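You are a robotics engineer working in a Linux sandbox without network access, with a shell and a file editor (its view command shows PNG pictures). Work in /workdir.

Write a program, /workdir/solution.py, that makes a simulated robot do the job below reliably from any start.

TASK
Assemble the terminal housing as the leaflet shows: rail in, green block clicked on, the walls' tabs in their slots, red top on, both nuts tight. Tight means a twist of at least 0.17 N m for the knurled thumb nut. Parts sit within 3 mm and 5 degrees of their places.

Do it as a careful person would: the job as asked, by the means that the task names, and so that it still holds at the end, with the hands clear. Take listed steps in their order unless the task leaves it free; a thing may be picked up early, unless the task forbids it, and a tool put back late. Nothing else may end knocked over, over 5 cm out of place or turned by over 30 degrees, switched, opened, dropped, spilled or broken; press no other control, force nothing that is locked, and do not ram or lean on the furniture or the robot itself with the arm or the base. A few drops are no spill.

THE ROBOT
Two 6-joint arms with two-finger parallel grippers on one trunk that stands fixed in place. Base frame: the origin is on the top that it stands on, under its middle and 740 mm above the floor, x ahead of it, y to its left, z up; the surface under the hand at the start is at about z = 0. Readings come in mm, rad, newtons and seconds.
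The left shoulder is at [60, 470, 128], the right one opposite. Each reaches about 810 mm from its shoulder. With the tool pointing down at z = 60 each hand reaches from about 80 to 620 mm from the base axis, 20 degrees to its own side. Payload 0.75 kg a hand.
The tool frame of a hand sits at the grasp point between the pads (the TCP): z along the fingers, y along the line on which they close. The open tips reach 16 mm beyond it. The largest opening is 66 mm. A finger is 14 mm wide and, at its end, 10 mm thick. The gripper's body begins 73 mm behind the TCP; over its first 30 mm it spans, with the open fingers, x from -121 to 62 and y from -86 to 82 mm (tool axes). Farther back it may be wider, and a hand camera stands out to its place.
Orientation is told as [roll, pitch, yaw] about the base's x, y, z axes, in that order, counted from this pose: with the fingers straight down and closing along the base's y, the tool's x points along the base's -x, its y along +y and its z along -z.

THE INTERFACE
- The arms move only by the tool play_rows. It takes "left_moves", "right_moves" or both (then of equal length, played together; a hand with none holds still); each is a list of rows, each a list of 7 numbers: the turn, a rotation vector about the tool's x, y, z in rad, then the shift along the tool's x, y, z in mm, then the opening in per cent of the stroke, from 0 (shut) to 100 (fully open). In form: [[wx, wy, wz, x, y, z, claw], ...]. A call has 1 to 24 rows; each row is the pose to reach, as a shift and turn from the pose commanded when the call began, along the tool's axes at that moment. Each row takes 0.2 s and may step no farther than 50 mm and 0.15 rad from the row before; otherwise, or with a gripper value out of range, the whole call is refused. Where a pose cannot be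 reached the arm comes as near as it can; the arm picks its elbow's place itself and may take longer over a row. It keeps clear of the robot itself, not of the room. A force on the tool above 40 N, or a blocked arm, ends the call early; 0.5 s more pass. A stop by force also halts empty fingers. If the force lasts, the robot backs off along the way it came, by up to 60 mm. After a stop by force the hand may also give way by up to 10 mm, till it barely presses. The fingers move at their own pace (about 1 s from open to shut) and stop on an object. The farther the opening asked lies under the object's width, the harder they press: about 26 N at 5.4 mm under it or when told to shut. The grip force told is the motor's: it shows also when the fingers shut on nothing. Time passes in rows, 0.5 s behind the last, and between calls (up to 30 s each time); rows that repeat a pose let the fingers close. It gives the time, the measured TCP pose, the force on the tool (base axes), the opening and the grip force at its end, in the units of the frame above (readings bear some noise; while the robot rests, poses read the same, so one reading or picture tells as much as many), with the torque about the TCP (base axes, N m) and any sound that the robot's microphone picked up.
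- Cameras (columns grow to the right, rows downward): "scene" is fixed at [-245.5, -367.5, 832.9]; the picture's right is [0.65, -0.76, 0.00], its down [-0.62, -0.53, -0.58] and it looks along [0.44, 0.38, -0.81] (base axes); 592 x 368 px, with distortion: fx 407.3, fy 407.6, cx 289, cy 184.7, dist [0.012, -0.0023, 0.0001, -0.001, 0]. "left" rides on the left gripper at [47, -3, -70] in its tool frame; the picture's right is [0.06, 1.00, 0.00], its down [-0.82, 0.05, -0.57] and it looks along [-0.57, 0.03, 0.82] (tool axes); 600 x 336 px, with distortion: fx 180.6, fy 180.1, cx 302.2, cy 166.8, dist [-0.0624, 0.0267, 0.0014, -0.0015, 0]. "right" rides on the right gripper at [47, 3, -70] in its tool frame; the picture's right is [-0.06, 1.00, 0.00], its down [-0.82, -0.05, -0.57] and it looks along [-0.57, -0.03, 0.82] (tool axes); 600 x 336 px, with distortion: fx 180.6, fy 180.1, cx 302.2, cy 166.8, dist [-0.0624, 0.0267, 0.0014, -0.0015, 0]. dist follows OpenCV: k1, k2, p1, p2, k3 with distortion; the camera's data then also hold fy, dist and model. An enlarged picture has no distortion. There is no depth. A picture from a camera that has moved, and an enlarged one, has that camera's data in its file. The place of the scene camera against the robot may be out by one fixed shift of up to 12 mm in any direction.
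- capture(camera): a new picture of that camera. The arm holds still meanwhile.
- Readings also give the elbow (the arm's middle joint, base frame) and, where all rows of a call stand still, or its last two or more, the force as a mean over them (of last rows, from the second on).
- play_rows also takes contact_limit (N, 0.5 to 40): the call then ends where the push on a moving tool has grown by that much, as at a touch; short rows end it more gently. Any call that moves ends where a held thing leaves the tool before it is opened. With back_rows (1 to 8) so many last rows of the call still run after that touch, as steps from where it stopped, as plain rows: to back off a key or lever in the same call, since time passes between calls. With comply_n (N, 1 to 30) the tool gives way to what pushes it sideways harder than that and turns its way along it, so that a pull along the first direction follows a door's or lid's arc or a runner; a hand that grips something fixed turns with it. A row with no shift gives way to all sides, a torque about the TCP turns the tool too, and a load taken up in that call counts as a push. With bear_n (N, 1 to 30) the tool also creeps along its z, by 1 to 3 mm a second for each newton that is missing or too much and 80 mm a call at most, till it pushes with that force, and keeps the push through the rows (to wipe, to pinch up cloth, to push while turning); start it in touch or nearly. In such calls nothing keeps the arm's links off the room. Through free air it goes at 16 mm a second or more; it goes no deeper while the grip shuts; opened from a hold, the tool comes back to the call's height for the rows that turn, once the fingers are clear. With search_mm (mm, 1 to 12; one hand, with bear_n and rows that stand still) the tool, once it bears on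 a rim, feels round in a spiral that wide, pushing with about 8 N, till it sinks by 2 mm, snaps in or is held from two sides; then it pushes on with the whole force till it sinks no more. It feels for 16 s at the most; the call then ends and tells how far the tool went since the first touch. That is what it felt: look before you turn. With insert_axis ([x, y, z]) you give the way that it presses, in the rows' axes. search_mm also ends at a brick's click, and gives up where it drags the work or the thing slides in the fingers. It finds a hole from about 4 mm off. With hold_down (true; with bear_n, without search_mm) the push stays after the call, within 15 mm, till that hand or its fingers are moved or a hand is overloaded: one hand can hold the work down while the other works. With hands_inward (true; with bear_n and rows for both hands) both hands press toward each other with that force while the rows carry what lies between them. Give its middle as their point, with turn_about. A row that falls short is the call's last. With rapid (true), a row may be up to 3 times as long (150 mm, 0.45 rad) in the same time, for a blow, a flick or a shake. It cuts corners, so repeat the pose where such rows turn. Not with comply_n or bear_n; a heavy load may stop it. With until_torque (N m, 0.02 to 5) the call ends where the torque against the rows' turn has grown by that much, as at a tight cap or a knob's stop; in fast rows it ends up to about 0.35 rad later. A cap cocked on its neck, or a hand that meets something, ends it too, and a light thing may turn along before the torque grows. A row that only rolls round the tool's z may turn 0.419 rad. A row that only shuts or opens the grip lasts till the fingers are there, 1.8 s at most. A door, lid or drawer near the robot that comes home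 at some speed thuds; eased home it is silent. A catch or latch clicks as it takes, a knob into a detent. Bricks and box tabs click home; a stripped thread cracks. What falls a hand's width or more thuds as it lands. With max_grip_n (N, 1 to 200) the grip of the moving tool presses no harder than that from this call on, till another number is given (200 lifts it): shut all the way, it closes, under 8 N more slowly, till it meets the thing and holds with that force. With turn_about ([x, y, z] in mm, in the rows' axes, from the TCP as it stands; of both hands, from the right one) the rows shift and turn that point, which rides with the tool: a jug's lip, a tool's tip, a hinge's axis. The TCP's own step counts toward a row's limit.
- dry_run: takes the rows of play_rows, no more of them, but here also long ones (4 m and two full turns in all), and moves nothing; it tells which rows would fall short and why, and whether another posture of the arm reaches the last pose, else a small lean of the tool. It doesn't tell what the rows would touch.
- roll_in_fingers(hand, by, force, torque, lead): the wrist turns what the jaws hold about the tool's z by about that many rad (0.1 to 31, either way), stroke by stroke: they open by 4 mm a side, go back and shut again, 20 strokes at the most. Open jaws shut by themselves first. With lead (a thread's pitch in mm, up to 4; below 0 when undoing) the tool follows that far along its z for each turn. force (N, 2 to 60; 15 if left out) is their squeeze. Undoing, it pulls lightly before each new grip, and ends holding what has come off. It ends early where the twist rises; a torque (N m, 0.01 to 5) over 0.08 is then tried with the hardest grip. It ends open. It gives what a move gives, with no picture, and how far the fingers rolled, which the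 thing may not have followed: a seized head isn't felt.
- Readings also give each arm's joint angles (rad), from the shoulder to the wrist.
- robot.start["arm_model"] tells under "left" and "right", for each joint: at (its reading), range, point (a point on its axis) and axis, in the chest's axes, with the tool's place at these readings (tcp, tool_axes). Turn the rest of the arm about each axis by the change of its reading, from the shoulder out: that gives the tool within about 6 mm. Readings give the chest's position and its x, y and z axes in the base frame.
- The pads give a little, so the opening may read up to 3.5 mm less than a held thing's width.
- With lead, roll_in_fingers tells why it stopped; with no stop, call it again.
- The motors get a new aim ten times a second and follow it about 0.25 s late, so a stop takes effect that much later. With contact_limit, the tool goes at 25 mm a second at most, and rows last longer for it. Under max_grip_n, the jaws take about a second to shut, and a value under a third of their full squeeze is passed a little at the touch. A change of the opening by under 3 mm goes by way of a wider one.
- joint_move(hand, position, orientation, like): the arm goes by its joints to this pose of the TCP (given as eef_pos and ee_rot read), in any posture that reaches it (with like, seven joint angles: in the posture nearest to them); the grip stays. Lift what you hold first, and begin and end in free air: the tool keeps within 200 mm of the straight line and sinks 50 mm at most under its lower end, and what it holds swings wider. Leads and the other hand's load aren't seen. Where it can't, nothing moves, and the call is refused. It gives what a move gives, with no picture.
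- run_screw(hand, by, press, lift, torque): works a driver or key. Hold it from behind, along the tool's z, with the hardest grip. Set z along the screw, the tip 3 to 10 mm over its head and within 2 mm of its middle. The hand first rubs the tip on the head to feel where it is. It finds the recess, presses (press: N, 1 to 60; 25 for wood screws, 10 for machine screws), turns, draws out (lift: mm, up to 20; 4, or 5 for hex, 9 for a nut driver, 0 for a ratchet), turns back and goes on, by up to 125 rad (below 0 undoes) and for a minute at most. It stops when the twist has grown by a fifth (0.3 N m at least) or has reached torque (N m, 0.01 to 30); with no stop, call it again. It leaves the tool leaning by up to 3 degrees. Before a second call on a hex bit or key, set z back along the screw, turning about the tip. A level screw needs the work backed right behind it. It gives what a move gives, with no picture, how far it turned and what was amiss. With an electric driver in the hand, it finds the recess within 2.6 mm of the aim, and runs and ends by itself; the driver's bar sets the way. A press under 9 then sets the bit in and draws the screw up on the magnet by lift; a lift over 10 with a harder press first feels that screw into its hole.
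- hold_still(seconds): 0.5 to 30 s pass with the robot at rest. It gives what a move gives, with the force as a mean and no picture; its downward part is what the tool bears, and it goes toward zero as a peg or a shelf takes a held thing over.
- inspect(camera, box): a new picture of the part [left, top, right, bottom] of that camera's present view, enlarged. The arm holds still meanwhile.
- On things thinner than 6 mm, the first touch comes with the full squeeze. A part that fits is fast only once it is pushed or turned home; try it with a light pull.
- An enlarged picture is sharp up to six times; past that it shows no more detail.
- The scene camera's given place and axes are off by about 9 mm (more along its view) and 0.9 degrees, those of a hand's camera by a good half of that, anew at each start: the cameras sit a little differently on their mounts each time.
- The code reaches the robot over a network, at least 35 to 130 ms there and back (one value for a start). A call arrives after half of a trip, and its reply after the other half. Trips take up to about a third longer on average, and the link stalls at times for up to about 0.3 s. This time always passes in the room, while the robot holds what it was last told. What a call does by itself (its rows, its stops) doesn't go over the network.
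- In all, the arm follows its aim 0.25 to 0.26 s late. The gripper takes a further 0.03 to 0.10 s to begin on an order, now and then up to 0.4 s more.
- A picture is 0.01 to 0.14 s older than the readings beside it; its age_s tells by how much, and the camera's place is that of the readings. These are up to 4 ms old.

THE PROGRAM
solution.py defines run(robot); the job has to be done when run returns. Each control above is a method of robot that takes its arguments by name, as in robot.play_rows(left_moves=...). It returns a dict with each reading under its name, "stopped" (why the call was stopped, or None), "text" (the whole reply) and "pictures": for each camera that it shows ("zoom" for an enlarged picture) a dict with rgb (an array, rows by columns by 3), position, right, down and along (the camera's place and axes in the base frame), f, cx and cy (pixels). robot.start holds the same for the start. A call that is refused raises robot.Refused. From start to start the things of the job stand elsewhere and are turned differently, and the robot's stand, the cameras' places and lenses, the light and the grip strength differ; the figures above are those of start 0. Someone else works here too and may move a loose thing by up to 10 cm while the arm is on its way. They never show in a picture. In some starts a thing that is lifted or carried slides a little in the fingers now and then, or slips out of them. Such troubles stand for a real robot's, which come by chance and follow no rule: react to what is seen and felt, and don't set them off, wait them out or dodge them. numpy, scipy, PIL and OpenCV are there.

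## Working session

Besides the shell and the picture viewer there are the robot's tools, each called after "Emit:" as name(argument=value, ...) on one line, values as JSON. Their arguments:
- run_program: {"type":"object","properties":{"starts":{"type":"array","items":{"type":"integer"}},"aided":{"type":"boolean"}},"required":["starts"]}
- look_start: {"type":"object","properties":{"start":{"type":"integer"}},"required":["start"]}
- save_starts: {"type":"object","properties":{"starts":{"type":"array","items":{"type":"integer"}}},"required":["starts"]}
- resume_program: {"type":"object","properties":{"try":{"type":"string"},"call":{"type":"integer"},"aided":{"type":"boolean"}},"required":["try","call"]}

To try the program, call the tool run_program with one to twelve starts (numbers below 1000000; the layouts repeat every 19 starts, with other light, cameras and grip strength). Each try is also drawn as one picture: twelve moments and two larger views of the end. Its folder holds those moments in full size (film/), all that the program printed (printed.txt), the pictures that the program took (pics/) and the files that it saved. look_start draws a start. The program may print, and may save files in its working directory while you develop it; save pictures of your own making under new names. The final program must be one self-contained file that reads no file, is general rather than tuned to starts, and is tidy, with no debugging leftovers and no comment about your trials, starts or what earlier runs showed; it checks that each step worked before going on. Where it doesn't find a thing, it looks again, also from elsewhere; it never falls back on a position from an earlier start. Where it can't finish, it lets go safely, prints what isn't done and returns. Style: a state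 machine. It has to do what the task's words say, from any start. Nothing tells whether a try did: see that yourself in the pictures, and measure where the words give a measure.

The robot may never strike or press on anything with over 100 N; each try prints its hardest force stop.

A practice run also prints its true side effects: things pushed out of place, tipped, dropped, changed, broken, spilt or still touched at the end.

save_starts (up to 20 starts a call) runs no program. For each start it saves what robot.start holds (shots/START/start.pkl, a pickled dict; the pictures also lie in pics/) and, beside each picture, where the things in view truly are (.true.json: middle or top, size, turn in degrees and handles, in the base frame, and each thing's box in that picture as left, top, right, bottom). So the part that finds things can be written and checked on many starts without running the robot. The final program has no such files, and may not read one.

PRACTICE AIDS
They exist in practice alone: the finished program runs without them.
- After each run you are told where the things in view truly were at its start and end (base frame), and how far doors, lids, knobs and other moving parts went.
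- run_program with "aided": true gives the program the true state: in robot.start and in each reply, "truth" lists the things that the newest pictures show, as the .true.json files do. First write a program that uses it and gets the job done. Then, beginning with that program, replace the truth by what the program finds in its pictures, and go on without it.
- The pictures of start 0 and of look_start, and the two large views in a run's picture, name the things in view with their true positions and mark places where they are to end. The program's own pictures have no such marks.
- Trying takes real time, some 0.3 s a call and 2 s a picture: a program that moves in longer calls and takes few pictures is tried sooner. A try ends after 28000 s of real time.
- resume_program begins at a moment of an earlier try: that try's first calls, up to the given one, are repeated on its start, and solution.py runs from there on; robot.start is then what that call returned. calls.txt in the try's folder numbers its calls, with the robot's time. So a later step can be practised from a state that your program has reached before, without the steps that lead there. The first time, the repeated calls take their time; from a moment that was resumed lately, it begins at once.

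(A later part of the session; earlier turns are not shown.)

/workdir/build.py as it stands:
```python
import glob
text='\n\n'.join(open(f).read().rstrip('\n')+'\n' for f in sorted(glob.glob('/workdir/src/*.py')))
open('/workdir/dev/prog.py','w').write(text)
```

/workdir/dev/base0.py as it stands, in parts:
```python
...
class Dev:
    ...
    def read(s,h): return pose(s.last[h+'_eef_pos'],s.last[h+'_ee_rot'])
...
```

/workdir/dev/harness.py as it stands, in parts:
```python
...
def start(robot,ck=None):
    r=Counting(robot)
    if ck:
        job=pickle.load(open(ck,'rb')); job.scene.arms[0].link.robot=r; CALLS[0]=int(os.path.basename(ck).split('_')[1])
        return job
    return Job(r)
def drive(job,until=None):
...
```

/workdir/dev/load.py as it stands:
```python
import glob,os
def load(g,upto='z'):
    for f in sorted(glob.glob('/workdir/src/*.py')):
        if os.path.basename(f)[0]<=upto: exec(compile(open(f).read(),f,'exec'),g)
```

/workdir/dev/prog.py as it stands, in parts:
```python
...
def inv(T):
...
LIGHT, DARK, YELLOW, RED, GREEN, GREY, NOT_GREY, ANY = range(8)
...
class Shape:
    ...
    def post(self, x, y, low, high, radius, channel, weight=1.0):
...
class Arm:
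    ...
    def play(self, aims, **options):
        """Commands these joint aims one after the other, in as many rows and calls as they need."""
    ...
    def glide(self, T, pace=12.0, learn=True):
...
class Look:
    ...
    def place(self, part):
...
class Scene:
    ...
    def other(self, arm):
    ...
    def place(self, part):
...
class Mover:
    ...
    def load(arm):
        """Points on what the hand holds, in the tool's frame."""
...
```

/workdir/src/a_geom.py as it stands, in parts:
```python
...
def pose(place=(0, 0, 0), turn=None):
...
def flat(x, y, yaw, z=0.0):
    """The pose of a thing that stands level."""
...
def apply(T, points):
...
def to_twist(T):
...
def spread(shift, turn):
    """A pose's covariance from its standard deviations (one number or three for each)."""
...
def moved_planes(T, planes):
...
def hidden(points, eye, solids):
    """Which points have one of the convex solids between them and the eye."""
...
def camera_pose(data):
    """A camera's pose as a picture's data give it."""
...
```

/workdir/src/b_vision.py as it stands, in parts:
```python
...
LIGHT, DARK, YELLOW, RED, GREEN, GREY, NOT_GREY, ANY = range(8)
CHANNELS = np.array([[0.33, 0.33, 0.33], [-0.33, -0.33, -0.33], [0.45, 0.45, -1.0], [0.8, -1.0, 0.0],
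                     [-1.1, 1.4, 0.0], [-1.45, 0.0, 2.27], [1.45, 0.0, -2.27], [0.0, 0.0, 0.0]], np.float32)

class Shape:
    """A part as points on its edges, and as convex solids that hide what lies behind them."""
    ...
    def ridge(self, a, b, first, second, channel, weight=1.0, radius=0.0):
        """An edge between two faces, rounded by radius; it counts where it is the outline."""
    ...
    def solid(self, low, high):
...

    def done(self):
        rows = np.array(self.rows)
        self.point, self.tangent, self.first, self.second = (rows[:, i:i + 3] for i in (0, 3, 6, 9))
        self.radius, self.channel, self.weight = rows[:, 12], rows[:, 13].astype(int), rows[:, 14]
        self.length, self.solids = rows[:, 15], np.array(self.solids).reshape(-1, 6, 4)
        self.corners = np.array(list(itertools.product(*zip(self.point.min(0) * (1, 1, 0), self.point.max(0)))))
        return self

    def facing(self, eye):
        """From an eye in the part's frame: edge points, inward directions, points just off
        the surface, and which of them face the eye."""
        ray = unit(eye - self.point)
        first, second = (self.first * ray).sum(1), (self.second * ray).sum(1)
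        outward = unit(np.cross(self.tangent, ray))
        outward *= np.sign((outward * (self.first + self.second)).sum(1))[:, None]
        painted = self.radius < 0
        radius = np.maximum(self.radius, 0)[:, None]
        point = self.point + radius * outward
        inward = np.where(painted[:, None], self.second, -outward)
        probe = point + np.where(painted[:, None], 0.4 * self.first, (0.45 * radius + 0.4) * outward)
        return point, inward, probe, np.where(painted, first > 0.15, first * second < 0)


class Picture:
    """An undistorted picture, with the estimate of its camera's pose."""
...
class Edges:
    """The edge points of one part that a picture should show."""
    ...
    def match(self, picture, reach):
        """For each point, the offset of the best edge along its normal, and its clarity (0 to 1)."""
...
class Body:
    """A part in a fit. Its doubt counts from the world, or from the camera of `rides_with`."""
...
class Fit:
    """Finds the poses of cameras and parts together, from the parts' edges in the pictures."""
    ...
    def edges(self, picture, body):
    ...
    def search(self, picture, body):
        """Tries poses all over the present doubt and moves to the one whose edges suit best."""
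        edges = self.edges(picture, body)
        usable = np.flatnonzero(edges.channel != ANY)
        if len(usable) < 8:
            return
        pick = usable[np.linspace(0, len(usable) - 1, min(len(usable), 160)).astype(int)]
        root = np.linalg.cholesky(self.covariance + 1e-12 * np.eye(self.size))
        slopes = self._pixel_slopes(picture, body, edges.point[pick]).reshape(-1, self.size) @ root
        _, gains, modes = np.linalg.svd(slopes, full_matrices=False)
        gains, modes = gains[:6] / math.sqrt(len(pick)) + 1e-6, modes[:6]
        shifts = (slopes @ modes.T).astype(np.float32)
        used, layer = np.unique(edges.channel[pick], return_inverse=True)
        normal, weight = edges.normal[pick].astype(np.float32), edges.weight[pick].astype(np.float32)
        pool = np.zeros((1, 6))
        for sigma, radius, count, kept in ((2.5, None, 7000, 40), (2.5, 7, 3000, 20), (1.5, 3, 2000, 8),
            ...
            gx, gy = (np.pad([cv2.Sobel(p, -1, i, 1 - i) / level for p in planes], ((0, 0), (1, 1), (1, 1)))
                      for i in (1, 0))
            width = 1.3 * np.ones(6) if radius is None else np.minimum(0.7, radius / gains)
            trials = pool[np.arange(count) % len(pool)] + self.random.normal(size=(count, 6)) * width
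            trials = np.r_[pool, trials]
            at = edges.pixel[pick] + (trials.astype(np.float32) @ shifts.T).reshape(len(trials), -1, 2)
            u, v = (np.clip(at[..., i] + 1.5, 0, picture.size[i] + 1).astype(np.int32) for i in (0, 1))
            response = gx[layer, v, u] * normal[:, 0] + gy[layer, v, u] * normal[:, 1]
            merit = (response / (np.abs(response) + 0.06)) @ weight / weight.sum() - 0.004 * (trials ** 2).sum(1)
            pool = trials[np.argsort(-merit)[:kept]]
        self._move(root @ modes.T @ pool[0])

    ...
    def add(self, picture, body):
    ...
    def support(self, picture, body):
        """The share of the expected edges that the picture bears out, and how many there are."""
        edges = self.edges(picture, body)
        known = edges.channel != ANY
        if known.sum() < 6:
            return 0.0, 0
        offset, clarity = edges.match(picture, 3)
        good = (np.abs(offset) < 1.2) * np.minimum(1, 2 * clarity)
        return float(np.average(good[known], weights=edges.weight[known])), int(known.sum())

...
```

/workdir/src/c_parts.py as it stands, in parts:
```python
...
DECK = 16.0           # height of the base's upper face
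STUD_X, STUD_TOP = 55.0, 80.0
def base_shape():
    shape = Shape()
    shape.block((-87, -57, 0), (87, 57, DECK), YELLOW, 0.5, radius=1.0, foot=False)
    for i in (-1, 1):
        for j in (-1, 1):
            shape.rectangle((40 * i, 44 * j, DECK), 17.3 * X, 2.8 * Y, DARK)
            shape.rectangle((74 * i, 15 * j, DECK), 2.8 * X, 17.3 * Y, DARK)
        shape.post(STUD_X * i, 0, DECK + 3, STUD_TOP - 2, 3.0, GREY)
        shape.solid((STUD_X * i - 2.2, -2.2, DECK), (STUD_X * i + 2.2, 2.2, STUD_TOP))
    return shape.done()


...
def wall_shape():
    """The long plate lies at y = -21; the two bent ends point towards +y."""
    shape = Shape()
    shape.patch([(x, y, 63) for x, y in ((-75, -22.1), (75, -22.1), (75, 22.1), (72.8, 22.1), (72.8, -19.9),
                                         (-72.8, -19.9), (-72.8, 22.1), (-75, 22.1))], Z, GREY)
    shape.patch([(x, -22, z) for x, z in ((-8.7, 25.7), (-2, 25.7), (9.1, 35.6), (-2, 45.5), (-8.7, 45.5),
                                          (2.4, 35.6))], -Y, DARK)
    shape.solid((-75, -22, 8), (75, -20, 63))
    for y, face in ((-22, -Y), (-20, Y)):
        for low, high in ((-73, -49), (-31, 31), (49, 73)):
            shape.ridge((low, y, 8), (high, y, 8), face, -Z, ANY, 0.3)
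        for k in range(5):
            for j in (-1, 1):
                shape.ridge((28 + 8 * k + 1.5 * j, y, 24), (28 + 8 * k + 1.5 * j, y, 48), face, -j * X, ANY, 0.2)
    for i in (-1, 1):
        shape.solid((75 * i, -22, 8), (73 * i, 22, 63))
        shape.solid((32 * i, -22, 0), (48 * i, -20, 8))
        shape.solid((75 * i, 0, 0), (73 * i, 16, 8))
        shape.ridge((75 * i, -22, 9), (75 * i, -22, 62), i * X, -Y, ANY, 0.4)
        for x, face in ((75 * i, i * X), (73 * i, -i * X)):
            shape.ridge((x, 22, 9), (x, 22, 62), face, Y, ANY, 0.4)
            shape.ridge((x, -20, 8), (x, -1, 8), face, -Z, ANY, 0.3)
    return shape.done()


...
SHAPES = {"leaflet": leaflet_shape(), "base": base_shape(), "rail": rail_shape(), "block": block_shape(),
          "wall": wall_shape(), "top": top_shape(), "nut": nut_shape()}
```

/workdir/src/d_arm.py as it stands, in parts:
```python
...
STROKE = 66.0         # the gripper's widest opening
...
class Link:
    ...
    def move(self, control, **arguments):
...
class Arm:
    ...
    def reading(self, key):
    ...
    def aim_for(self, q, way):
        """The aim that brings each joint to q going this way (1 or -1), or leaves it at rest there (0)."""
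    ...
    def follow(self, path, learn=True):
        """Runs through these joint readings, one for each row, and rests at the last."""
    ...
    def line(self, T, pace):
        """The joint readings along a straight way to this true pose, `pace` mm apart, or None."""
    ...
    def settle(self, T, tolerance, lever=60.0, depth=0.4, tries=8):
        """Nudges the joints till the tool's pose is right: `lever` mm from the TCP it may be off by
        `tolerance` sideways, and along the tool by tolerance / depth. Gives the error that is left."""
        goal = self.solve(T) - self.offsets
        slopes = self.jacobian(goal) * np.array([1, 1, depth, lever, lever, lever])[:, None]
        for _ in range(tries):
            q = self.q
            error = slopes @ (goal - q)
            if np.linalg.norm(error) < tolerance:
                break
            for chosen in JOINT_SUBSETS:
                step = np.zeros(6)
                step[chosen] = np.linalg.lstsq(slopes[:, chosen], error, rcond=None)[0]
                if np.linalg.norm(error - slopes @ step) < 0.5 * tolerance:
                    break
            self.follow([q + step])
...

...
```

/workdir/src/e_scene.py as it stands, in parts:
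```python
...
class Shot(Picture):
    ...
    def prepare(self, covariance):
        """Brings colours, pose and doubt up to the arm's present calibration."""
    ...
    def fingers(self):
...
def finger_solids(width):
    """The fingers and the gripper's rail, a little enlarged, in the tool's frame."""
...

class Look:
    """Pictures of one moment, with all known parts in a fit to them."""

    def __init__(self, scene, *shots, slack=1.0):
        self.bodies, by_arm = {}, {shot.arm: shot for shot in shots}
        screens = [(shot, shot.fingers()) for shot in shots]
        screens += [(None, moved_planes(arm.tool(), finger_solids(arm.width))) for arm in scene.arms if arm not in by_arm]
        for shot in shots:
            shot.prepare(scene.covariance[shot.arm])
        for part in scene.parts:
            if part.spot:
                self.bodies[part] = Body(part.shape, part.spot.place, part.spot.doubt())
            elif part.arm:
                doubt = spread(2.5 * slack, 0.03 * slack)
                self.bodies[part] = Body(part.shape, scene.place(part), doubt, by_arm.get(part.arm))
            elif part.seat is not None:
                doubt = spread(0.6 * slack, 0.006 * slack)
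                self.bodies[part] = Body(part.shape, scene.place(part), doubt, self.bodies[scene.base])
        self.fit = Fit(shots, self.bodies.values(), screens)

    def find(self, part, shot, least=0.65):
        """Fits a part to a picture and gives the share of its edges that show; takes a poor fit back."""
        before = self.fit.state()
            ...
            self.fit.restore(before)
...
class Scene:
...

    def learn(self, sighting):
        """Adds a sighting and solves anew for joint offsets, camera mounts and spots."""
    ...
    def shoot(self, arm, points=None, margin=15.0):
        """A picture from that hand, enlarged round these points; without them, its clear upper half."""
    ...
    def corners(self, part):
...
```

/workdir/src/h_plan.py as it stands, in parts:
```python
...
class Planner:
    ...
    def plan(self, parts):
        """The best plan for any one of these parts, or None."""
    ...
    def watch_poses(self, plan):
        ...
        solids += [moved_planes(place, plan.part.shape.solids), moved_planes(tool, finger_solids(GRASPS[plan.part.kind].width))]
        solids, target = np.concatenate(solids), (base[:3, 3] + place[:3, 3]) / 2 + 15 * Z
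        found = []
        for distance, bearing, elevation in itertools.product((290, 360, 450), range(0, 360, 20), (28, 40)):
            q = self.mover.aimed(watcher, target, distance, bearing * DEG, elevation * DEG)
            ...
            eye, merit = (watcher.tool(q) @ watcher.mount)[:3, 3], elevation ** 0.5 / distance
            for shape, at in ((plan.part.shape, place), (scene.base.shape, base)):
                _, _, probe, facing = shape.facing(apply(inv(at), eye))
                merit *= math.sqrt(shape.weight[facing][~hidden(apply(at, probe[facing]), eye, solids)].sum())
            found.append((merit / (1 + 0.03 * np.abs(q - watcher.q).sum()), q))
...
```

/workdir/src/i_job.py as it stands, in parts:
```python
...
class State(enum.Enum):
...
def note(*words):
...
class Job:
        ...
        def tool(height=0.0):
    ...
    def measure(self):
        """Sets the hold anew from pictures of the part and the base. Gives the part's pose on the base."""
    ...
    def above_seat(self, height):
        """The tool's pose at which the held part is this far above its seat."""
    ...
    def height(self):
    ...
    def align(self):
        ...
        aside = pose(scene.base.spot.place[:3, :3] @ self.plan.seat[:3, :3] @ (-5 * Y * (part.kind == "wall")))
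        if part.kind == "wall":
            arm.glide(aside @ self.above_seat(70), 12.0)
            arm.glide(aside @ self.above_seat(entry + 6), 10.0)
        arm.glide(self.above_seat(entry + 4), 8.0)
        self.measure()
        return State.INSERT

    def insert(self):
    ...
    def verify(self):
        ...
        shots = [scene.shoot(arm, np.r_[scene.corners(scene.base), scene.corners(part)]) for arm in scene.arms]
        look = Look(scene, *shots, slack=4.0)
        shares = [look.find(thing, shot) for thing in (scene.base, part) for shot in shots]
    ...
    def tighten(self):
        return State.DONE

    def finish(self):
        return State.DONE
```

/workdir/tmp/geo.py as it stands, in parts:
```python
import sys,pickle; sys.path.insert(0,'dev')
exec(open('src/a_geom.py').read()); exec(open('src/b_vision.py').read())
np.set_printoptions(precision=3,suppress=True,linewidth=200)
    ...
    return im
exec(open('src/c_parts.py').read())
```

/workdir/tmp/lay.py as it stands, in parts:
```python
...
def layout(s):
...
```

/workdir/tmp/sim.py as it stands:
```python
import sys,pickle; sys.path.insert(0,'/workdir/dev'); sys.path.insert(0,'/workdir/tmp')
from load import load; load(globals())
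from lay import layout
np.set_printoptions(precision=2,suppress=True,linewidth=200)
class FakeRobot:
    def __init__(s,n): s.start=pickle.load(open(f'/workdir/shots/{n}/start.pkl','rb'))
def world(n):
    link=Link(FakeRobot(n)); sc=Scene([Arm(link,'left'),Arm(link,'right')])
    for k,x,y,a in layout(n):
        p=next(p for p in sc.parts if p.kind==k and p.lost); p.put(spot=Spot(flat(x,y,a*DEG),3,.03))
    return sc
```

Emit:
run_program(starts=[0], aided=true)

```text
start 0: the program ran to its end; ended at 312 s after 153 calls; force stops 0; side effects: th wall is still touched; picture: runs/013_start0/film.png
truly, at the start (base frame, mm): slotted housing base middle [231.0, -5.0, 40.0], turned -88.0 degrees; top hat rail middle [231.0, -355.0, 10.0], turned 180.0 degrees; bent housing wall middle [242.0, 253.0, 32.0], turned -73.0 degrees; bent housing wall middle [340.0, 225.0, 32.0], turned 96.0 degrees; housing top middle [318.0, -222.0, 15.0], turned 178.0 degrees; terminal block middle [371.0, -60.0, 16.0], turned -147.0 degrees; knurled thumb nut middle [66.0, -220.0, 8.0], turned -99.0 degrees; knurled thumb nut middle [315.0, -141.0, 8.0], turned -92.0 degrees; housing leaflet middle [595.0, -59.0, 133.0], turned -93.0 degrees
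truly, at the end (base frame, mm): slotted housing base middle [231.0, -5.0, 40.0], turned -88.0 degrees; top hat rail middle [231.0, -5.0, 26.0], turned -88.0 degrees; bent housing wall middle [210.0, -7.0, 132.0], turned -88.0 degrees; bent housing wall middle [340.0, 225.0, 32.0], turned 96.0 degrees; housing top middle [318.0, -222.0, 15.0], turned 178.0 degrees; terminal block middle [231.0, -5.0, 42.0], turned -88.0 degrees; knurled thumb nut middle [66.0, -220.0, 8.0], turned -99.0 degrees; knurled thumb nut middle [315.0, -141.0, 8.0], turned -92.0 degrees; housing leaflet middle [595.0, -59.0, 133.0], turned -93.0 degrees
```

```bash
cd /workdir; cat runs/013_start0/notes.txt
```

```text
60 == CHOOSE
60 == FETCH rail right 0.95 
71 grip 1.13 34.30 26.10 [-0.2 1.2 0.3 -0.0 0.0 0.0]
72 lifted 34.30
72 == ALIGN
80 measure [0.99 0.88 1.00 0.97] [1.1 0.1 0.3 -0.2 0.1 0.2] [-0.7 -0.2 -0.7 0.0 -0.1 -0.0] [0.3 0.2 0.2 0.6 0.2 0.1]
83 measure [0.99 0.89 0.89 0.97] [1.4 0.2 1.0 -0.0 0.1 -0.1] [-1.0 -0.2 -0.9 -0.1 -0.0 0.0] [0.2 0.2 0.2 0.6 0.2 0.1]
83 == INSERT
88 settled 0.51 [0.4 -0.1 0.1 -0.0 0.0 -0.0]
89 in 57.53 [-0.2 0.2 -57.5 -0.0 0.0 0.0] [1.20 3.50 0.30]
90 down 0.21 [-1.4 -0.5 -0.2 0.0 -0.0 0.0] [1.70 5.80 0.10]
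91 press 3 -0.64 [-0.3 0.2 0.6 -0.0 -0.0 0.0] [0.20 0.30 6.40] []
92 press 8 -0.69 [-0.2 0.2 0.7 0.0 -0.0 0.0] [1.40 8.60 10.00] []
94 measure [0.80 0.68 0.91 0.93] [0.9 0.1 0.6 -0.9 -1.1 -0.2] [-1.5 -0.3 -0.2 0.4 1.3 0.2] [0.1 0.1 0.2 0.6 0.2 0.1]
94 at [-0.2 0.0 -0.3 -0.5 -0.1 -0.1]
94 == RELEASE
98 == VERIFY
100 verify [0.95 0.98 0.95 0.92] [-0.3 0.2 0.2 0.2 0.4 -0.2] base moved [0.0 0.0 -0.0]
100 == CHOOSE
100 == FETCH block right 0.12 
109 grip 0.48 43.20 25.80 [-0.6 0.2 -0.2 -0.0 -0.0 -0.0]
110 lifted 43.20
110 == ALIGN
114 measure [0.94 0.99 0.96 0.96] [0.2 0.3 0.2 0.0 0.2 -0.2] [-0.0 -0.2 -0.1 -0.2 -0.1 0.0] [0.3 0.3 0.2 0.4 0.3 0.2]
117 measure [0.98 0.98 1.00 0.88] [-0.7 0.2 -0.1 0.2 0.3 0.2] [0.5 -0.1 0.3 -0.3 -0.1 -0.0] [0.2 0.2 0.1 0.3 0.3 0.2]
117 == INSERT
124 settled 0.48 [0.0 0.4 -0.3 -0.0 0.0 -0.0]
125 in 1.42 [0.6 0.6 -1.4 -0.0 0.0 0.0] [-0.80 -0.90 -1.00]
126 press 3 0.46 [0.1 0.2 -0.5 -0.0 -0.0 -0.0] [0.60 1.50 5.80] [heard: snap]
127 press 8 0.36 [0.2 0.2 -0.4 -0.0 -0.0 -0.0] [-0.80 3.00 8.90] []
128 press 14 0.36 [0.2 0.2 -0.4 -0.0 -0.0 -0.0] [1.20 2.20 13.60] []
129 press 20 0.39 [0.3 0.2 -0.4 -0.0 -0.0 -0.0] [2.20 7.80 18.60] []
130 press 26 0.38 [0.3 0.2 -0.4 0.0 -0.0 -0.0] [0.50 3.90 21.20] []
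132 measure [0.96 0.91 0.95 0.93] [-0.1 -0.0 -0.2 0.0 0.0 -0.1] [-0.2 -0.1 -0.1 -0.1 0.1 -0.0] [0.2 0.2 0.1 0.3 0.3 0.2]
132 at [-0.4 0.1 0.1 -0.0 -0.1 -0.0]
132 == RELEASE
136 == VERIFY
138 verify [0.99 0.98 1.00 1.00] [-0.4 -0.0 -0.1 -0.2 -0.2 0.1] base moved [-0.1 0.0 -0.0]
138 == CHOOSE
138 == FETCH wall left 0.96 
147 grip 0.49 1.00 26.60 [-0.2 0.2 -0.3 -0.0 -0.0 0.0]
148 lifted 1.00
148 == ALIGN
153 measure [0.93 0.00 0.95 0.94] [-0.1 -0.0 0.0 -0.0 -0.0 -0.1] [0.3 0.5 -0.9 -0.0 -0.2 0.1] [2.5 0.4 2.1 0.3 1.6 0.3]
153 Traceback (most recent call last):
  File "/workdir/dev/harness.py", line 52, in drive
    job.step(); checkpoint(job)
    ~~~~~~~~^^
  File "/workdir/dev/prog.py", line 1494, in step
    self.state = getattr(self, self.state.name.lower())()
                 ~~~~~~~~~~~~~~~~~~~~~~~~~~~~~~~~~~~~~~^^
  File "/workdir/dev/prog.py", line 1586, in align
    self.measure()
    ~~~~~~~~~~~~^^
  File "/workdir/dev/prog.py", line 1568, in measure
    raise Setback("not seen in the hand")
prog.Setback: not seen in the hand
```

```bash
cd /workdir/runs/013_start0; ls -l --time-style=+%T ck_* | awk '{print $6,$7}' | tr '\n' ' '; ls -l --time-style=+%T film.png printed.txt | awk '{print $6,$7}'; ls *.jpg; python3 ../../tmp/mont.py ../../tmp/a.png 1 look_083.jpg look_153.jpg
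```

```text
11:50:59 ck_060_CHOOSE.pkl 11:50:59 ck_060_FETCH.pkl 11:51:34 ck_072_ALIGN.pkl 11:52:14 ck_083_INSERT.pkl 11:52:34 ck_094_RELEASE.pkl 11:52:41 ck_098_VERIFY.pkl 11:52:45 ck_100_CHOOSE.pkl 11:52:45 ck_100_FETCH.pkl 11:53:06 ck_110_ALIGN.pkl 11:53:24 ck_117_INSERT.pkl 11:53:59 ck_132_RELEASE.pkl 11:54:08 ck_136_VERIFY.pkl 11:54:12 ck_138_CHOOSE.pkl 11:54:12 ck_138_FETCH.pkl 11:54:36 ck_148_ALIGN.pkl 00:00:00 film.png
11:48:24 printed.txt
look_083.jpg
look_094.jpg
look_100.jpg
look_117.jpg
look_132.jpg
look_138.jpg
look_153.jpg
```

View /workdir/tmp/a.png

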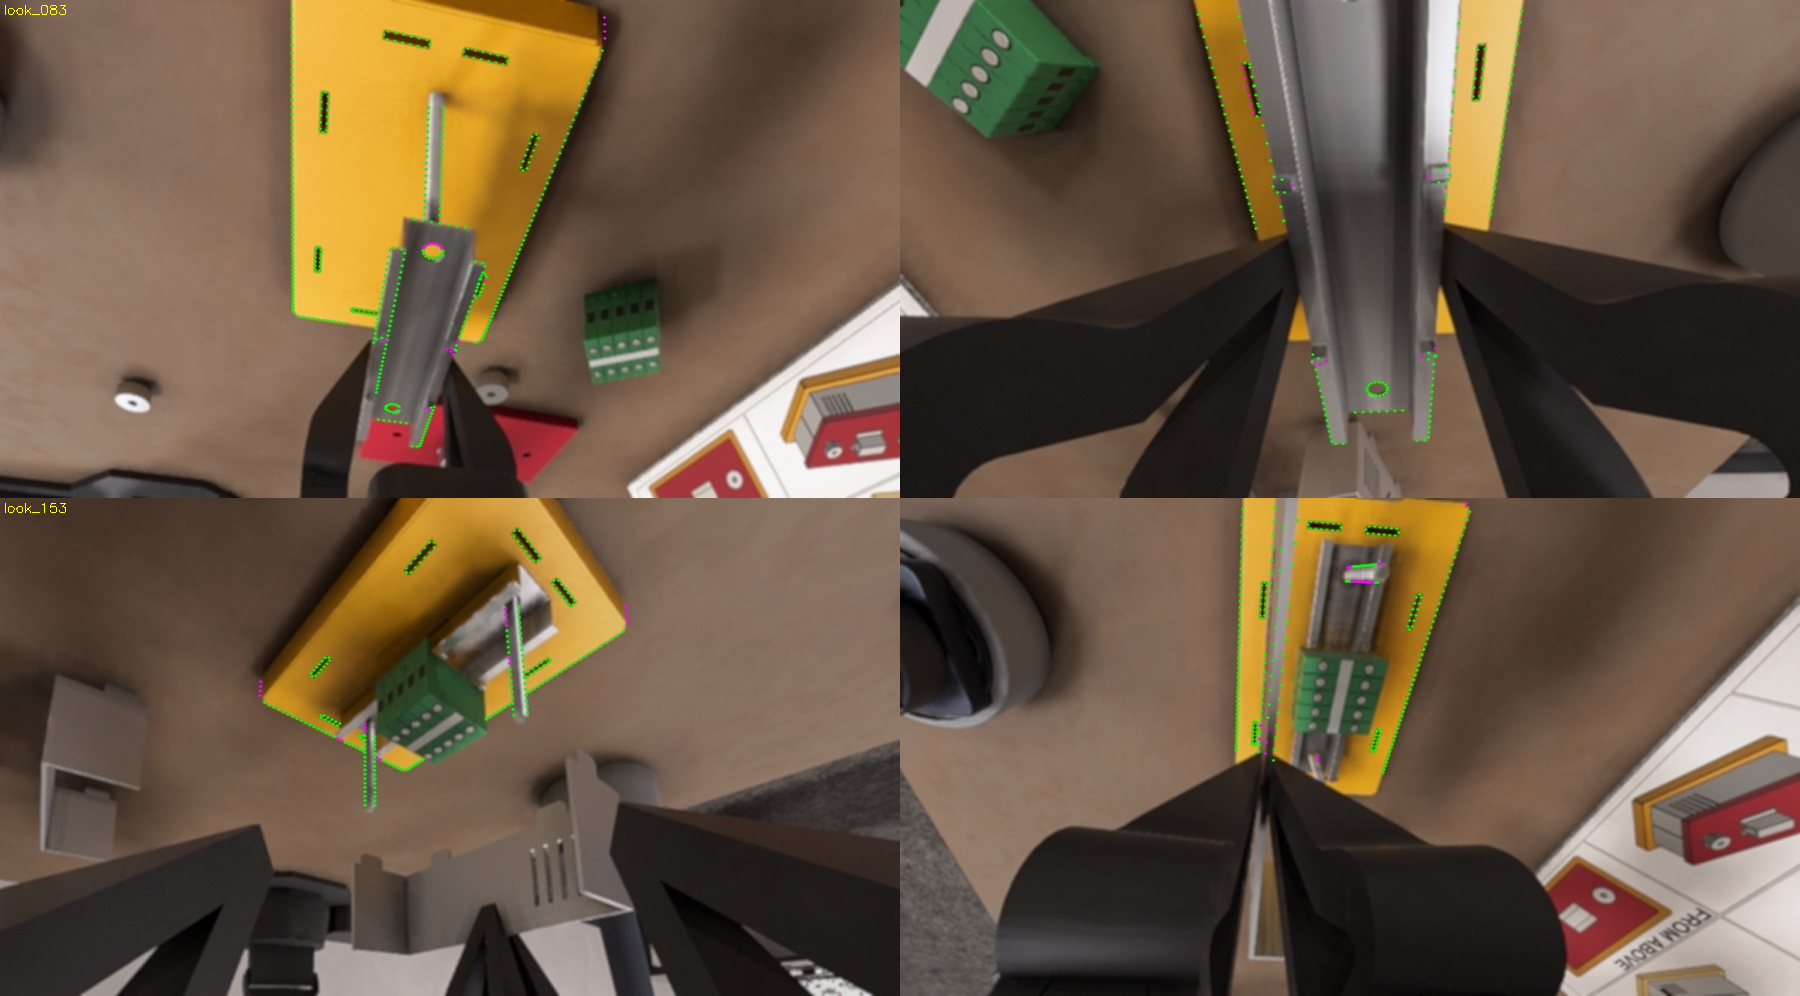

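```bash
cd /workdir; python3 - <<'E'
s=open('src/c_parts.py').read()
s=s.replace('''            shape.ridge((low, y, 8), (high, y, 8), face, -Z, ANY, 0.3)
''','''            shape.ridge((low, y, 8), (high, y, 8), face, -Z, ANY, 0.4)
        for x in (-40, 40):
            shape.ridge((x - 5, y, 0), (x + 5, y, 0), face, -Z, ANY, 0.4)
            for i in (-1, 1):
                shape.ridge((x + 8 * i, y, 3.5), (x + 8 * i, y, 7.5), face, i * X, ANY, 0.6)
''')
s=s.replace('''face, -Z, ANY, 0.3)
    return''','''face, -Z, ANY, 0.4)
            shape.ridge((x, 3, 0), (x, 13, 0), face, -Z, ANY, 0.4)
    return''')
open('src/c_parts.py','w').write(s)
s=open('src/b_vision.py').read()
s=s.replace('''        usable = np.flatnonzero(edges.channel != ANY)
        if len(usable) < 8:
            return
        pick = usable[np.linspace(0, len(usable) - 1, min(len(usable), 160)).astype(int)]
''','''        if len(edges.pixel) < 8:
            return
        pick = np.linspace(0, len(edges.pixel) - 1, min(len(edges.pixel), 160)).astype(int)
        either = edges.channel[pick] == ANY
''')
s=s.replace('''            merit = (response''','''            response[:, either] = np.abs(response[:, either])
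            merit = (response''')
s=s.replace("[1.45, 0.0, -2.27], [0.0, 0.0, 0.0]]","[1.45, 0.0, -2.27], [0.5, 0.4, -0.1]]")
s=s.replace('''        known = edges.channel != ANY
        if known.sum() < 6:
            return 0.0, 0''','''        if len(edges.pixel) < 6:
            return 0.0, 0''')
s=s.replace("return float(np.average(good[known], weights=edges.weight[known])), int(known.sum())","return float(np.average(good, weights=edges.weight * np.where(edges.channel == ANY, 0.5, 1))), len(good)")
open('src/b_vision.py','w').write(s)
s=open('src/h_plan.py').read()
s=s.replace("(290, 360, 450), range(0, 360, 20), (28, 40)","(330, 390, 470), range(0, 360, 20), (30, 42)")
s=s.replace('''            for shape, at in ((plan.part.shape, place), (scene.base.shape, base)):
                _, _, probe, facing = shape.facing(apply(inv(at), eye))
                merit *= math.sqrt(shape.weight[facing][~hidden(apply(at, probe[facing]), eye, solids)].sum())''','''            for shape, at, power in ((plan.part.shape, place, 1.0), (scene.base.shape, base, 0.4)):
                _, _, probe, facing = shape.facing(apply(inv(at), eye))
                merit *= shape.weight[facing][~hidden(apply(at, probe[facing]), eye, solids)].sum() ** power''')
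s=s.replace("(base[:3, 3] + place[:3, 3]) / 2 + 15 * Z","(base[:3, 3] + place[:3, 3]) / 2 + 25 * Z")
open('src/h_plan.py','w').write(s)
s=open('src/i_job.py').read()
s=s.replace('''        self.measure()
        aside = pose(scene.base.spot.place[:3, :3] @ self.plan.seat[:3, :3] @ (-5 * Y * (part.kind == "wall")))
        if part.kind == "wall":
            arm.glide(aside @ self.above_seat(70), 12.0)
            arm.glide(aside @ self.above_seat(entry + 6), 10.0)
        arm.glide''','''        if part.kind == "wall":
            aside = pose(scene.base.spot.place[:3, :3] @ self.plan.seat[:3, :3] @ (-10 * Y))
            arm.glide(aside @ self.above_seat(75), 12.0)
            arm.glide(aside @ self.above_seat(entry + 18), 12.0)
        self.measure()
        arm.glide''')
open('src/i_job.py','w').write(s)
s=open('dev/harness.py').read()
s=s.replace("        return job\n","        for p in job.scene.parts: p.shape=SHAPES[p.kind]\n        return job\n")
open('dev/harness.py','w').write(s)
E
cat > solution.py <<'E'
import sys; sys.path.insert(0,'/workdir/dev')
from harness import *
def run(robot):
    drive(start(robot,'/workdir/runs/013_start0/ck_148_ALIGN.pkl'))
E
python3 build.py; python3 tmp/v1.py | cut -c1-220 | head -4
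```

```text
0 ba 6,0[100 99] | le 4,-0[100 100] | ra 7,0[99] | bl 5,1[100 100 56 47] | wa 6,1[96] | wa 4,0[100 100] | to 7,1[99] | nu 7,0[94] | nu 7,0[100] 18
9 ba 2,0[99] | le (-162,-27,88)[100 100] | ra 2,-0[99] | bl 3,0[36 100] | wa 1,-0[83] | wa 3,-0[94 65] | to 3,-0[99] | nu 3,0[100] | nu 3,0[100] 16
13 ba 2,0[100] | le 3,0[100 100] | ra 2,0[99 98] | bl 1,1[100 42] | wa 1,0[100] | wa 2,0[99 98] | to 3,0[100] | nu 3,0[97] | nu 3,0[100 100] 17
16 ba 1,-0[99 100] | le 3,0[52 49 100 88] | ra 5,0[100 99] | bl 1,0[100 100 57 45] | wa 0,-0[99 100] | wa 1,-0[90 95] | to 1,0[100 99] | nu 1,0[100] | nu 0,0[100 100] 20
```

Emit:
resume_program(try="013_start0", call=148, aided=true)

```text
start 0: the program ran to its end; ended at 388 s after 49 calls; force stops 0; side effects: th wall is still touched; picture: runs/014_start0/film.png
truly, at the start (base frame, mm): slotted housing base middle [231.0, -5.0, 40.0], turned -88.0 degrees; top hat rail middle [231.0, -355.0, 10.0], turned 180.0 degrees; bent housing wall middle [242.0, 253.0, 32.0], turned -73.0 degrees; bent housing wall middle [340.0, 225.0, 32.0], turned 96.0 degrees; housing top middle [318.0, -222.0, 15.0], turned 178.0 degrees; terminal block middle [371.0, -60.0, 16.0], turned -147.0 degrees; knurled thumb nut middle [66.0, -220.0, 8.0], turned -99.0 degrees; knurled thumb nut middle [315.0, -141.0, 8.0], turned -92.0 degrees; housing leaflet middle [595.0, -59.0, 133.0], turned -93.0 degrees
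truly, at the end (base frame, mm): slotted housing base middle [231.0, -5.0, 40.0], turned -88.0 degrees; top hat rail middle [231.0, -4.0, 26.0], turned -88.0 degrees; bent housing wall middle [208.0, -5.0, 40.0], turned -88.0 degrees; bent housing wall middle [254.0, -3.0, 49.0], turned 92.0 degrees; housing top middle [318.0, -222.0, 15.0], turned 178.0 degrees; terminal block middle [231.0, -4.0, 42.0], turned -88.0 degrees; knurled thumb nut middle [66.0, -220.0, 8.0], turned -99.0 degrees; knurled thumb nut middle [315.0, -141.0, 8.0], turned -92.0 degrees; housing leaflet middle [595.0, -59.0, 133.0], turned -93.0 degrees
```

```bash
cd /workdir; cat $(ls -d runs/* | tail -1)/notes.txt
```

```text
155 measure [0.91 0.88 0.83 0.91] [-0.4 0.3 -0.5 -0.1 0.5 0.3] [-0.3 -0.2 -0.2 0.1 0.1 -0.2] [0.3 0.3 0.3 0.2 0.2 0.2]
158 measure [0.88 0.93 0.81 0.92] [-0.2 -1.1 -1.2 -0.2 -0.1 0.3] [0.5 1.5 1.3 -0.1 0.1 -0.3] [0.3 0.2 0.3 0.2 0.2 0.2]
158 == INSERT
166 settled 1.70 [-1.4 -0.7 -1.9 0.0 -0.0 0.0]
167 in 1.92 [0.4 0.1 -1.9 -0.0 0.0 -0.0] [0.20 0.80 -1.10]
168 press 3 0.48 [0.6 -0.0 -0.5 0.0 0.0 0.0] [1.20 -5.30 5.30] []
169 press 8 0.31 [0.6 -0.2 -0.3 -0.0 -0.0 0.0] [0.60 1.50 6.80] []
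171 measure [0.84 0.97 0.72 0.94] [-0.4 -0.9 -0.7 0.3 0.3 0.1] [0.3 0.6 0.6 -0.3 -0.0 -0.2] [0.3 0.3 0.3 0.2 0.2 0.2]
171 at [-0.6 -0.5 0.2 -0.0 0.2 -0.0]
171 == RELEASE
175 == VERIFY
177 verify [0.86 0.86 0.81 0.96] [-0.6 0.3 0.3 0.4 0.2 -0.1] base moved [-0.0 0.5 -0.0]
177 == CHOOSE
177 == FETCH wall left 1.02 
185 grip 0.92 1.20 25.70 [0.0 -0.4 -1.0 -0.0 -0.0 0.0]
186 lifted 1.10
186 == ALIGN
194 measure [0.69 0.91 0.00 0.96] [0.0 1.0 0.3 0.1 -0.4 0.1] [0.1 -0.2 -0.2 -0.0 0.0 -0.0] [0.4 0.6 0.5 0.2 0.2 0.2]
197 measure [0.00 0.99 0.00 0.99] [-0.3 -0.5 0.4 -0.3 0.1 -0.1] [0.1 0.0 0.0 0.3 -0.1 -0.0] [1.1 1.0 0.9 0.2 0.2 0.3]
197 Traceback (most recent call last):
  File "/workdir/dev/harness.py", line 53, in drive
    job.step(); checkpoint(job)
    ~~~~~~~~^^
  File "/workdir/dev/prog.py", line 1499, in step
    self.state = getattr(self, self.state.name.lower())()
                 ~~~~~~~~~~~~~~~~~~~~~~~~~~~~~~~~~~~~~~^^
  File "/workdir/dev/prog.py", line 1597, in align
    self.measure()
    ~~~~~~~~~~~~^^
  File "/workdir/dev/prog.py", line 1573, in measure
    raise Setback("not seen in the hand")
prog.Setback: not seen in the hand
```

```bash
cd /workdir/runs/014_start0; ls -l --time-style=+%T ck_* | awk '{print $6,$7}' | tr '\n' ' '; SC=0.85 python3 ../../tmp/mont.py ../../tmp/a.png 1 look_158.jpg look_197.jpg; ls pics | tail -4
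```

```text
12:04:38 ck_158_INSERT.pkl 12:05:06 ck_171_RELEASE.pkl 12:05:14 ck_175_VERIFY.pkl 12:05:19 ck_177_CHOOSE.pkl 12:05:19 ck_177_FETCH.pkl 12:05:38 ck_186_ALIGN.pkl 233_zoom.json
233_zoom.png
234_zoom.json
234_zoom.png
```

View /workdir/tmp/a.png

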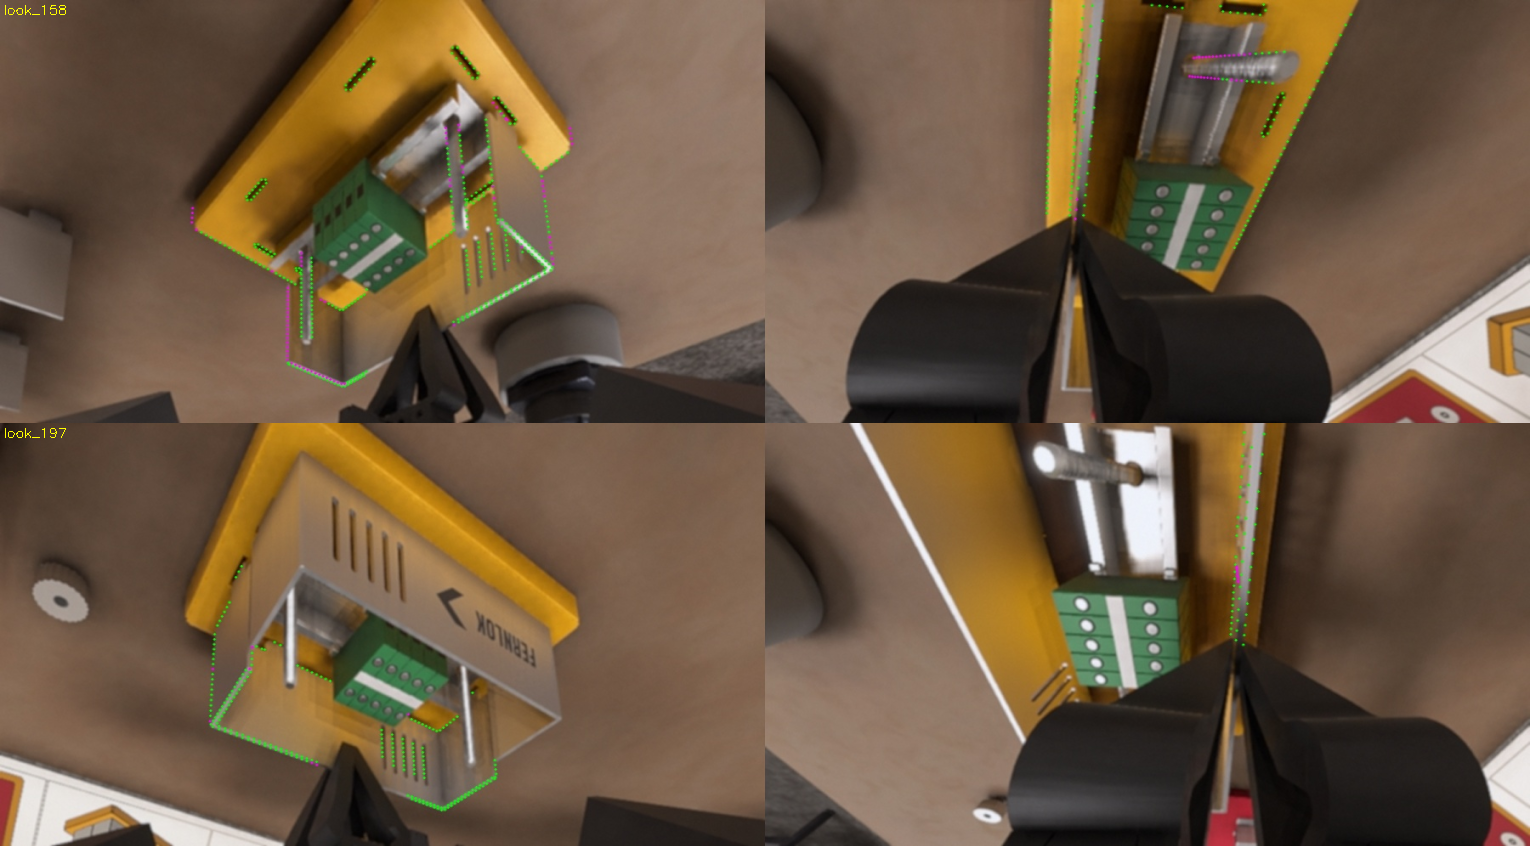

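```bash
cd /workdir; python3 - <<'E'
s=open('src/b_vision.py').read()
a=s.index('    def done(self):'); b=s.index('    def facing(')
s=s[:a]+'''    def done(self):
        rows = self.rows = np.array(self.rows)
        self.point, self.tangent, self.first, self.second = (rows[:, i:i + 3] for i in (0, 3, 6, 9))
        self.radius, self.channel, self.weight = rows[:, 12], rows[:, 13].astype(int), rows[:, 14]
        self.length, self.solids = rows[:, 15], np.array(self.solids).reshape(-1, 6, 4)
        self.corners = np.array(list(itertools.product(*zip(self.point.min(0) * (1, 1, 0), self.point.max(0)))))
        return self

    def joined(self, other, place):
        """This shape with another one fixed to it; the other's edges count for less, as it has some play."""
        rows = other.rows.copy()
        rows[:, :12] = (rows[:, :12].reshape(-1, 3) @ place[:3, :3].T).reshape(-1, 12)
        rows[:, :3] += place[:3, 3]
        rows[:, 14] *= 0.4
        both = Shape()
        both.rows, both.solids = np.r_[self.rows, rows], np.r_[self.solids, moved_planes(place, other.solids)]
        return both.done()

'''+s[b:]
open('src/b_vision.py','w').write(s)
E
cat > tmp/f1.py <<'E'
exec(open('tmp/sim.py').read()); import glob
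def foot(r,z):
    s=Shape()
    for a,b,n in (((-84,-57),(84,-57),-Y),((-84,57),(84,57),Y),((-87,-54),(-87,54),-X),((87,-54),(87,54),X)):
        s.ridge((*a,z),(*b,z),n,-Z,YELLOW,1,r)
    s.solid((-87,-57,0),(87,57,16)); return s.done()
F=foot(0,0); R=[]
for run in ('007_start0','007_start1','007_start4'):
    L=pickle.load(open(f'runs/{run}/log.pkl','rb')); n=int(run[-1]); b=[l for l in layout(n) if l[0]=='base'][0]
    for e in [e for e in L['log'] if e['kind']=='pic' and e['tag']=='cal'][::3]:
        p=list(e['reply']['pictures'].values())[0]; pic=Picture(p,camera_pose(p),spread(10,.05)); B=Body(SHAPES['base'],flat(b[1],b[2],b[3]*DEG),spread(.1,.001))
        f=Fit([pic],[B]); f.add(pic,B)
        if f.support(pic,B)[0]<.9: continue
        E=Edges(pic,F,B.place,np.zeros((0,6,4)))
        if len(E.pixel)<20: continue
        o,c=E.match(pic,4); v=apply(inv(B.place),pic.camera[:3,3])-E.point; d=np.linalg.norm(v,axis=1)
        for k in np.unique(np.round(F.first[E.index],1),axis=0):
            m=(np.abs(F.first[E.index]-k).sum(1)<.1)&(c>.5)
            if m.sum()>8: R.append((np.degrees(np.arctan2(v[m,2],v[m]@k)).mean(),np.median(o[m]*d[m]/pic.f)))
R=np.array(sorted(R)); print(R[::2].T)
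E
python3 tmp/f1.py
```

```text
[[51.22 54.14 56.06 68.31 70.33 72.86 77.84 78.82 80.42 81.15 81.56 83.63 83.76 84.75 85.12 85.58 86.25 86.62 88.98 89.94]
 [ 0.79  1.01  1.31  1.16  0.95  1.1   4.29  0.62  0.23  0.5   0.26  1.45  2.14  1.69  0.2   1.82  0.9  -0.32  0.55 -0.26]]
```

```bash
cd /workdir; python3 - <<'E'
s=open('src/c_parts.py').read()
s=s.replace("shape.post(STUD_X * i, 0, DECK + 3, STUD_TOP - 2, 3.0, GREY)","shape.post(STUD_X * i, 0, DECK + 20, STUD_TOP - 2, 3.0, ANY, 0.8)")
open('src/c_parts.py','w').write(s)
s=open('src/e_scene.py').read()
a=s.index('class Look:'); b=s.index('    def find(self, part, shot')
s=s[:a]+'''class Look:
    """Pictures of one moment, with all known parts in a fit to them. The base counts as one
    body with what is fitted to it, but for the part `apart`."""

    def __init__(self, scene, *shots, apart=None, slack=1.0):
        self.bodies, by_arm = {}, {shot.arm: shot for shot in shots}
        screens = [(shot, shot.fingers()) for shot in shots]
        screens += [(None, moved_planes(arm.tool(), finger_solids(arm.width))) for arm in scene.arms if arm not in by_arm]
        for shot in shots:
            shot.prepare(scene.covariance[shot.arm])
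        for part in scene.parts:
            if part.spot:
                shape = scene.assembly(apart) if part is scene.base else part.shape
                self.bodies[part] = Body(shape, part.spot.place, part.spot.doubt())
            elif part.arm:
                doubt = spread(2.5 * slack, 0.03 * slack)
                self.bodies[part] = Body(part.shape, scene.place(part), doubt, by_arm.get(part.arm))
            elif part is apart:
                self.bodies[part] = Body(part.shape, scene.place(part), spread(2.5, 0.03), self.bodies[scene.base])
        self.fit = Fit(shots, self.bodies.values(), screens)

'''+s[b:]
s=s.replace('''    def learn(self, sighting):''','''    def assembly(self, but=None):
        shape = self.base.shape
        for part in self.parts:
            if part.seat is not None and part is not but:
                shape = shape.joined(part.shape, part.seat)
        return shape

    def learn(self, sighting):''')
open('src/e_scene.py','w').write(s)
s=open('src/i_job.py').read()
s=s.replace("Look(scene, *shots, slack=4.0)","Look(scene, *shots, apart=part)")
s=s.replace('''        return State.DONE

    def finish''','''        arm = self.plan.arm
        arm.follow([arm.q], learn=False)
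        for turn in range(4):
            before = arm.tool()
            reply = arm.link.move("roll_in_fingers", hand=arm.name, by=20.0, force=15.0, torque=0.3, lead=1.0)
            note(reply["stopped"], [line for line in reply["text"].splitlines() if not line.startswith(("left", "right", "chest"))],
                 [k for k in reply if not k.startswith(("left", "right", "chest"))],
                 to_twist(inv(before) @ arm.tool()) * [1, 1, 1, 57, 57, 57], arm.width, self.height(), arm.reading("wrist_torque") * 10)
            self.scene.shoot(self.scene.other(arm), self.scene.corners(self.scene.base), 40.0)
            if "twist" in reply["text"]:
                break
        arm.aim = arm.aim_for(arm.q, np.zeros(6))
        arm.claw = 100 * arm.width / STROKE
        return State.RELEASE

    def finish''')
open('src/i_job.py','w').write(s)
s=open('src/d_arm.py').read()
s=s.replace('''            if np.linalg.norm(error) < tolerance:
                break
''','''            note("   settle", np.linalg.norm(error), (goal - q) * 1000)
            if np.linalg.norm(error) < tolerance:
                break
''')
open('src/d_arm.py','w').write(s)
E
sed -i "s#013_start0/ck_148_ALIGN#014_start0/ck_186_ALIGN#" solution.py; python3 build.py; head -3 runs/014_start0/calls.txt; tail -2 runs/014_start0/calls.txt
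```

```text
1 0.8 s joint_move
2 1.6 s joint_move
3 5.1 s play_rows
196 388.2 s inspect
197 388.3 s inspect
```

Emit:
resume_program(try="014_start0", call=186)

```text
start 0: the program ran to its end; ended at 778 s after 91 calls; force stops 0; side effects: th lid is still touched; picture: runs/015_start0/film.png
truly, at the start (base frame, mm): slotted housing base middle [231.0, -5.0, 40.0], turned -88.0 degrees; top hat rail middle [231.0, -355.0, 10.0], turned 180.0 degrees; bent housing wall middle [242.0, 253.0, 32.0], turned -73.0 degrees; bent housing wall middle [340.0, 225.0, 32.0], turned 96.0 degrees; housing top middle [318.0, -222.0, 15.0], turned 178.0 degrees; terminal block middle [371.0, -60.0, 16.0], turned -147.0 degrees; knurled thumb nut middle [66.0, -220.0, 8.0], turned -99.0 degrees; knurled thumb nut middle [315.0, -141.0, 8.0], turned -92.0 degrees; housing leaflet middle [595.0, -59.0, 133.0], turned -93.0 degrees
truly, at the end (base frame, mm): slotted housing base middle [238.0, -6.0, 40.0], turned -84.0 degrees; bent housing wall middle [215.0, -7.0, 40.0], turned -84.0 degrees; bent housing wall middle [260.0, -3.0, 40.0], turned 96.0 degrees; housing top middle [239.0, -6.0, 78.0], turned -84.0 degrees; knurled thumb nut middle [66.0, -220.0, 8.0], turned -99.0 degrees; knurled thumb nut middle [243.0, -60.0, 85.0], turned 152.0 degrees; housing leaflet middle [595.0, -59.0, 133.0], turned -93.0 degrees
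```

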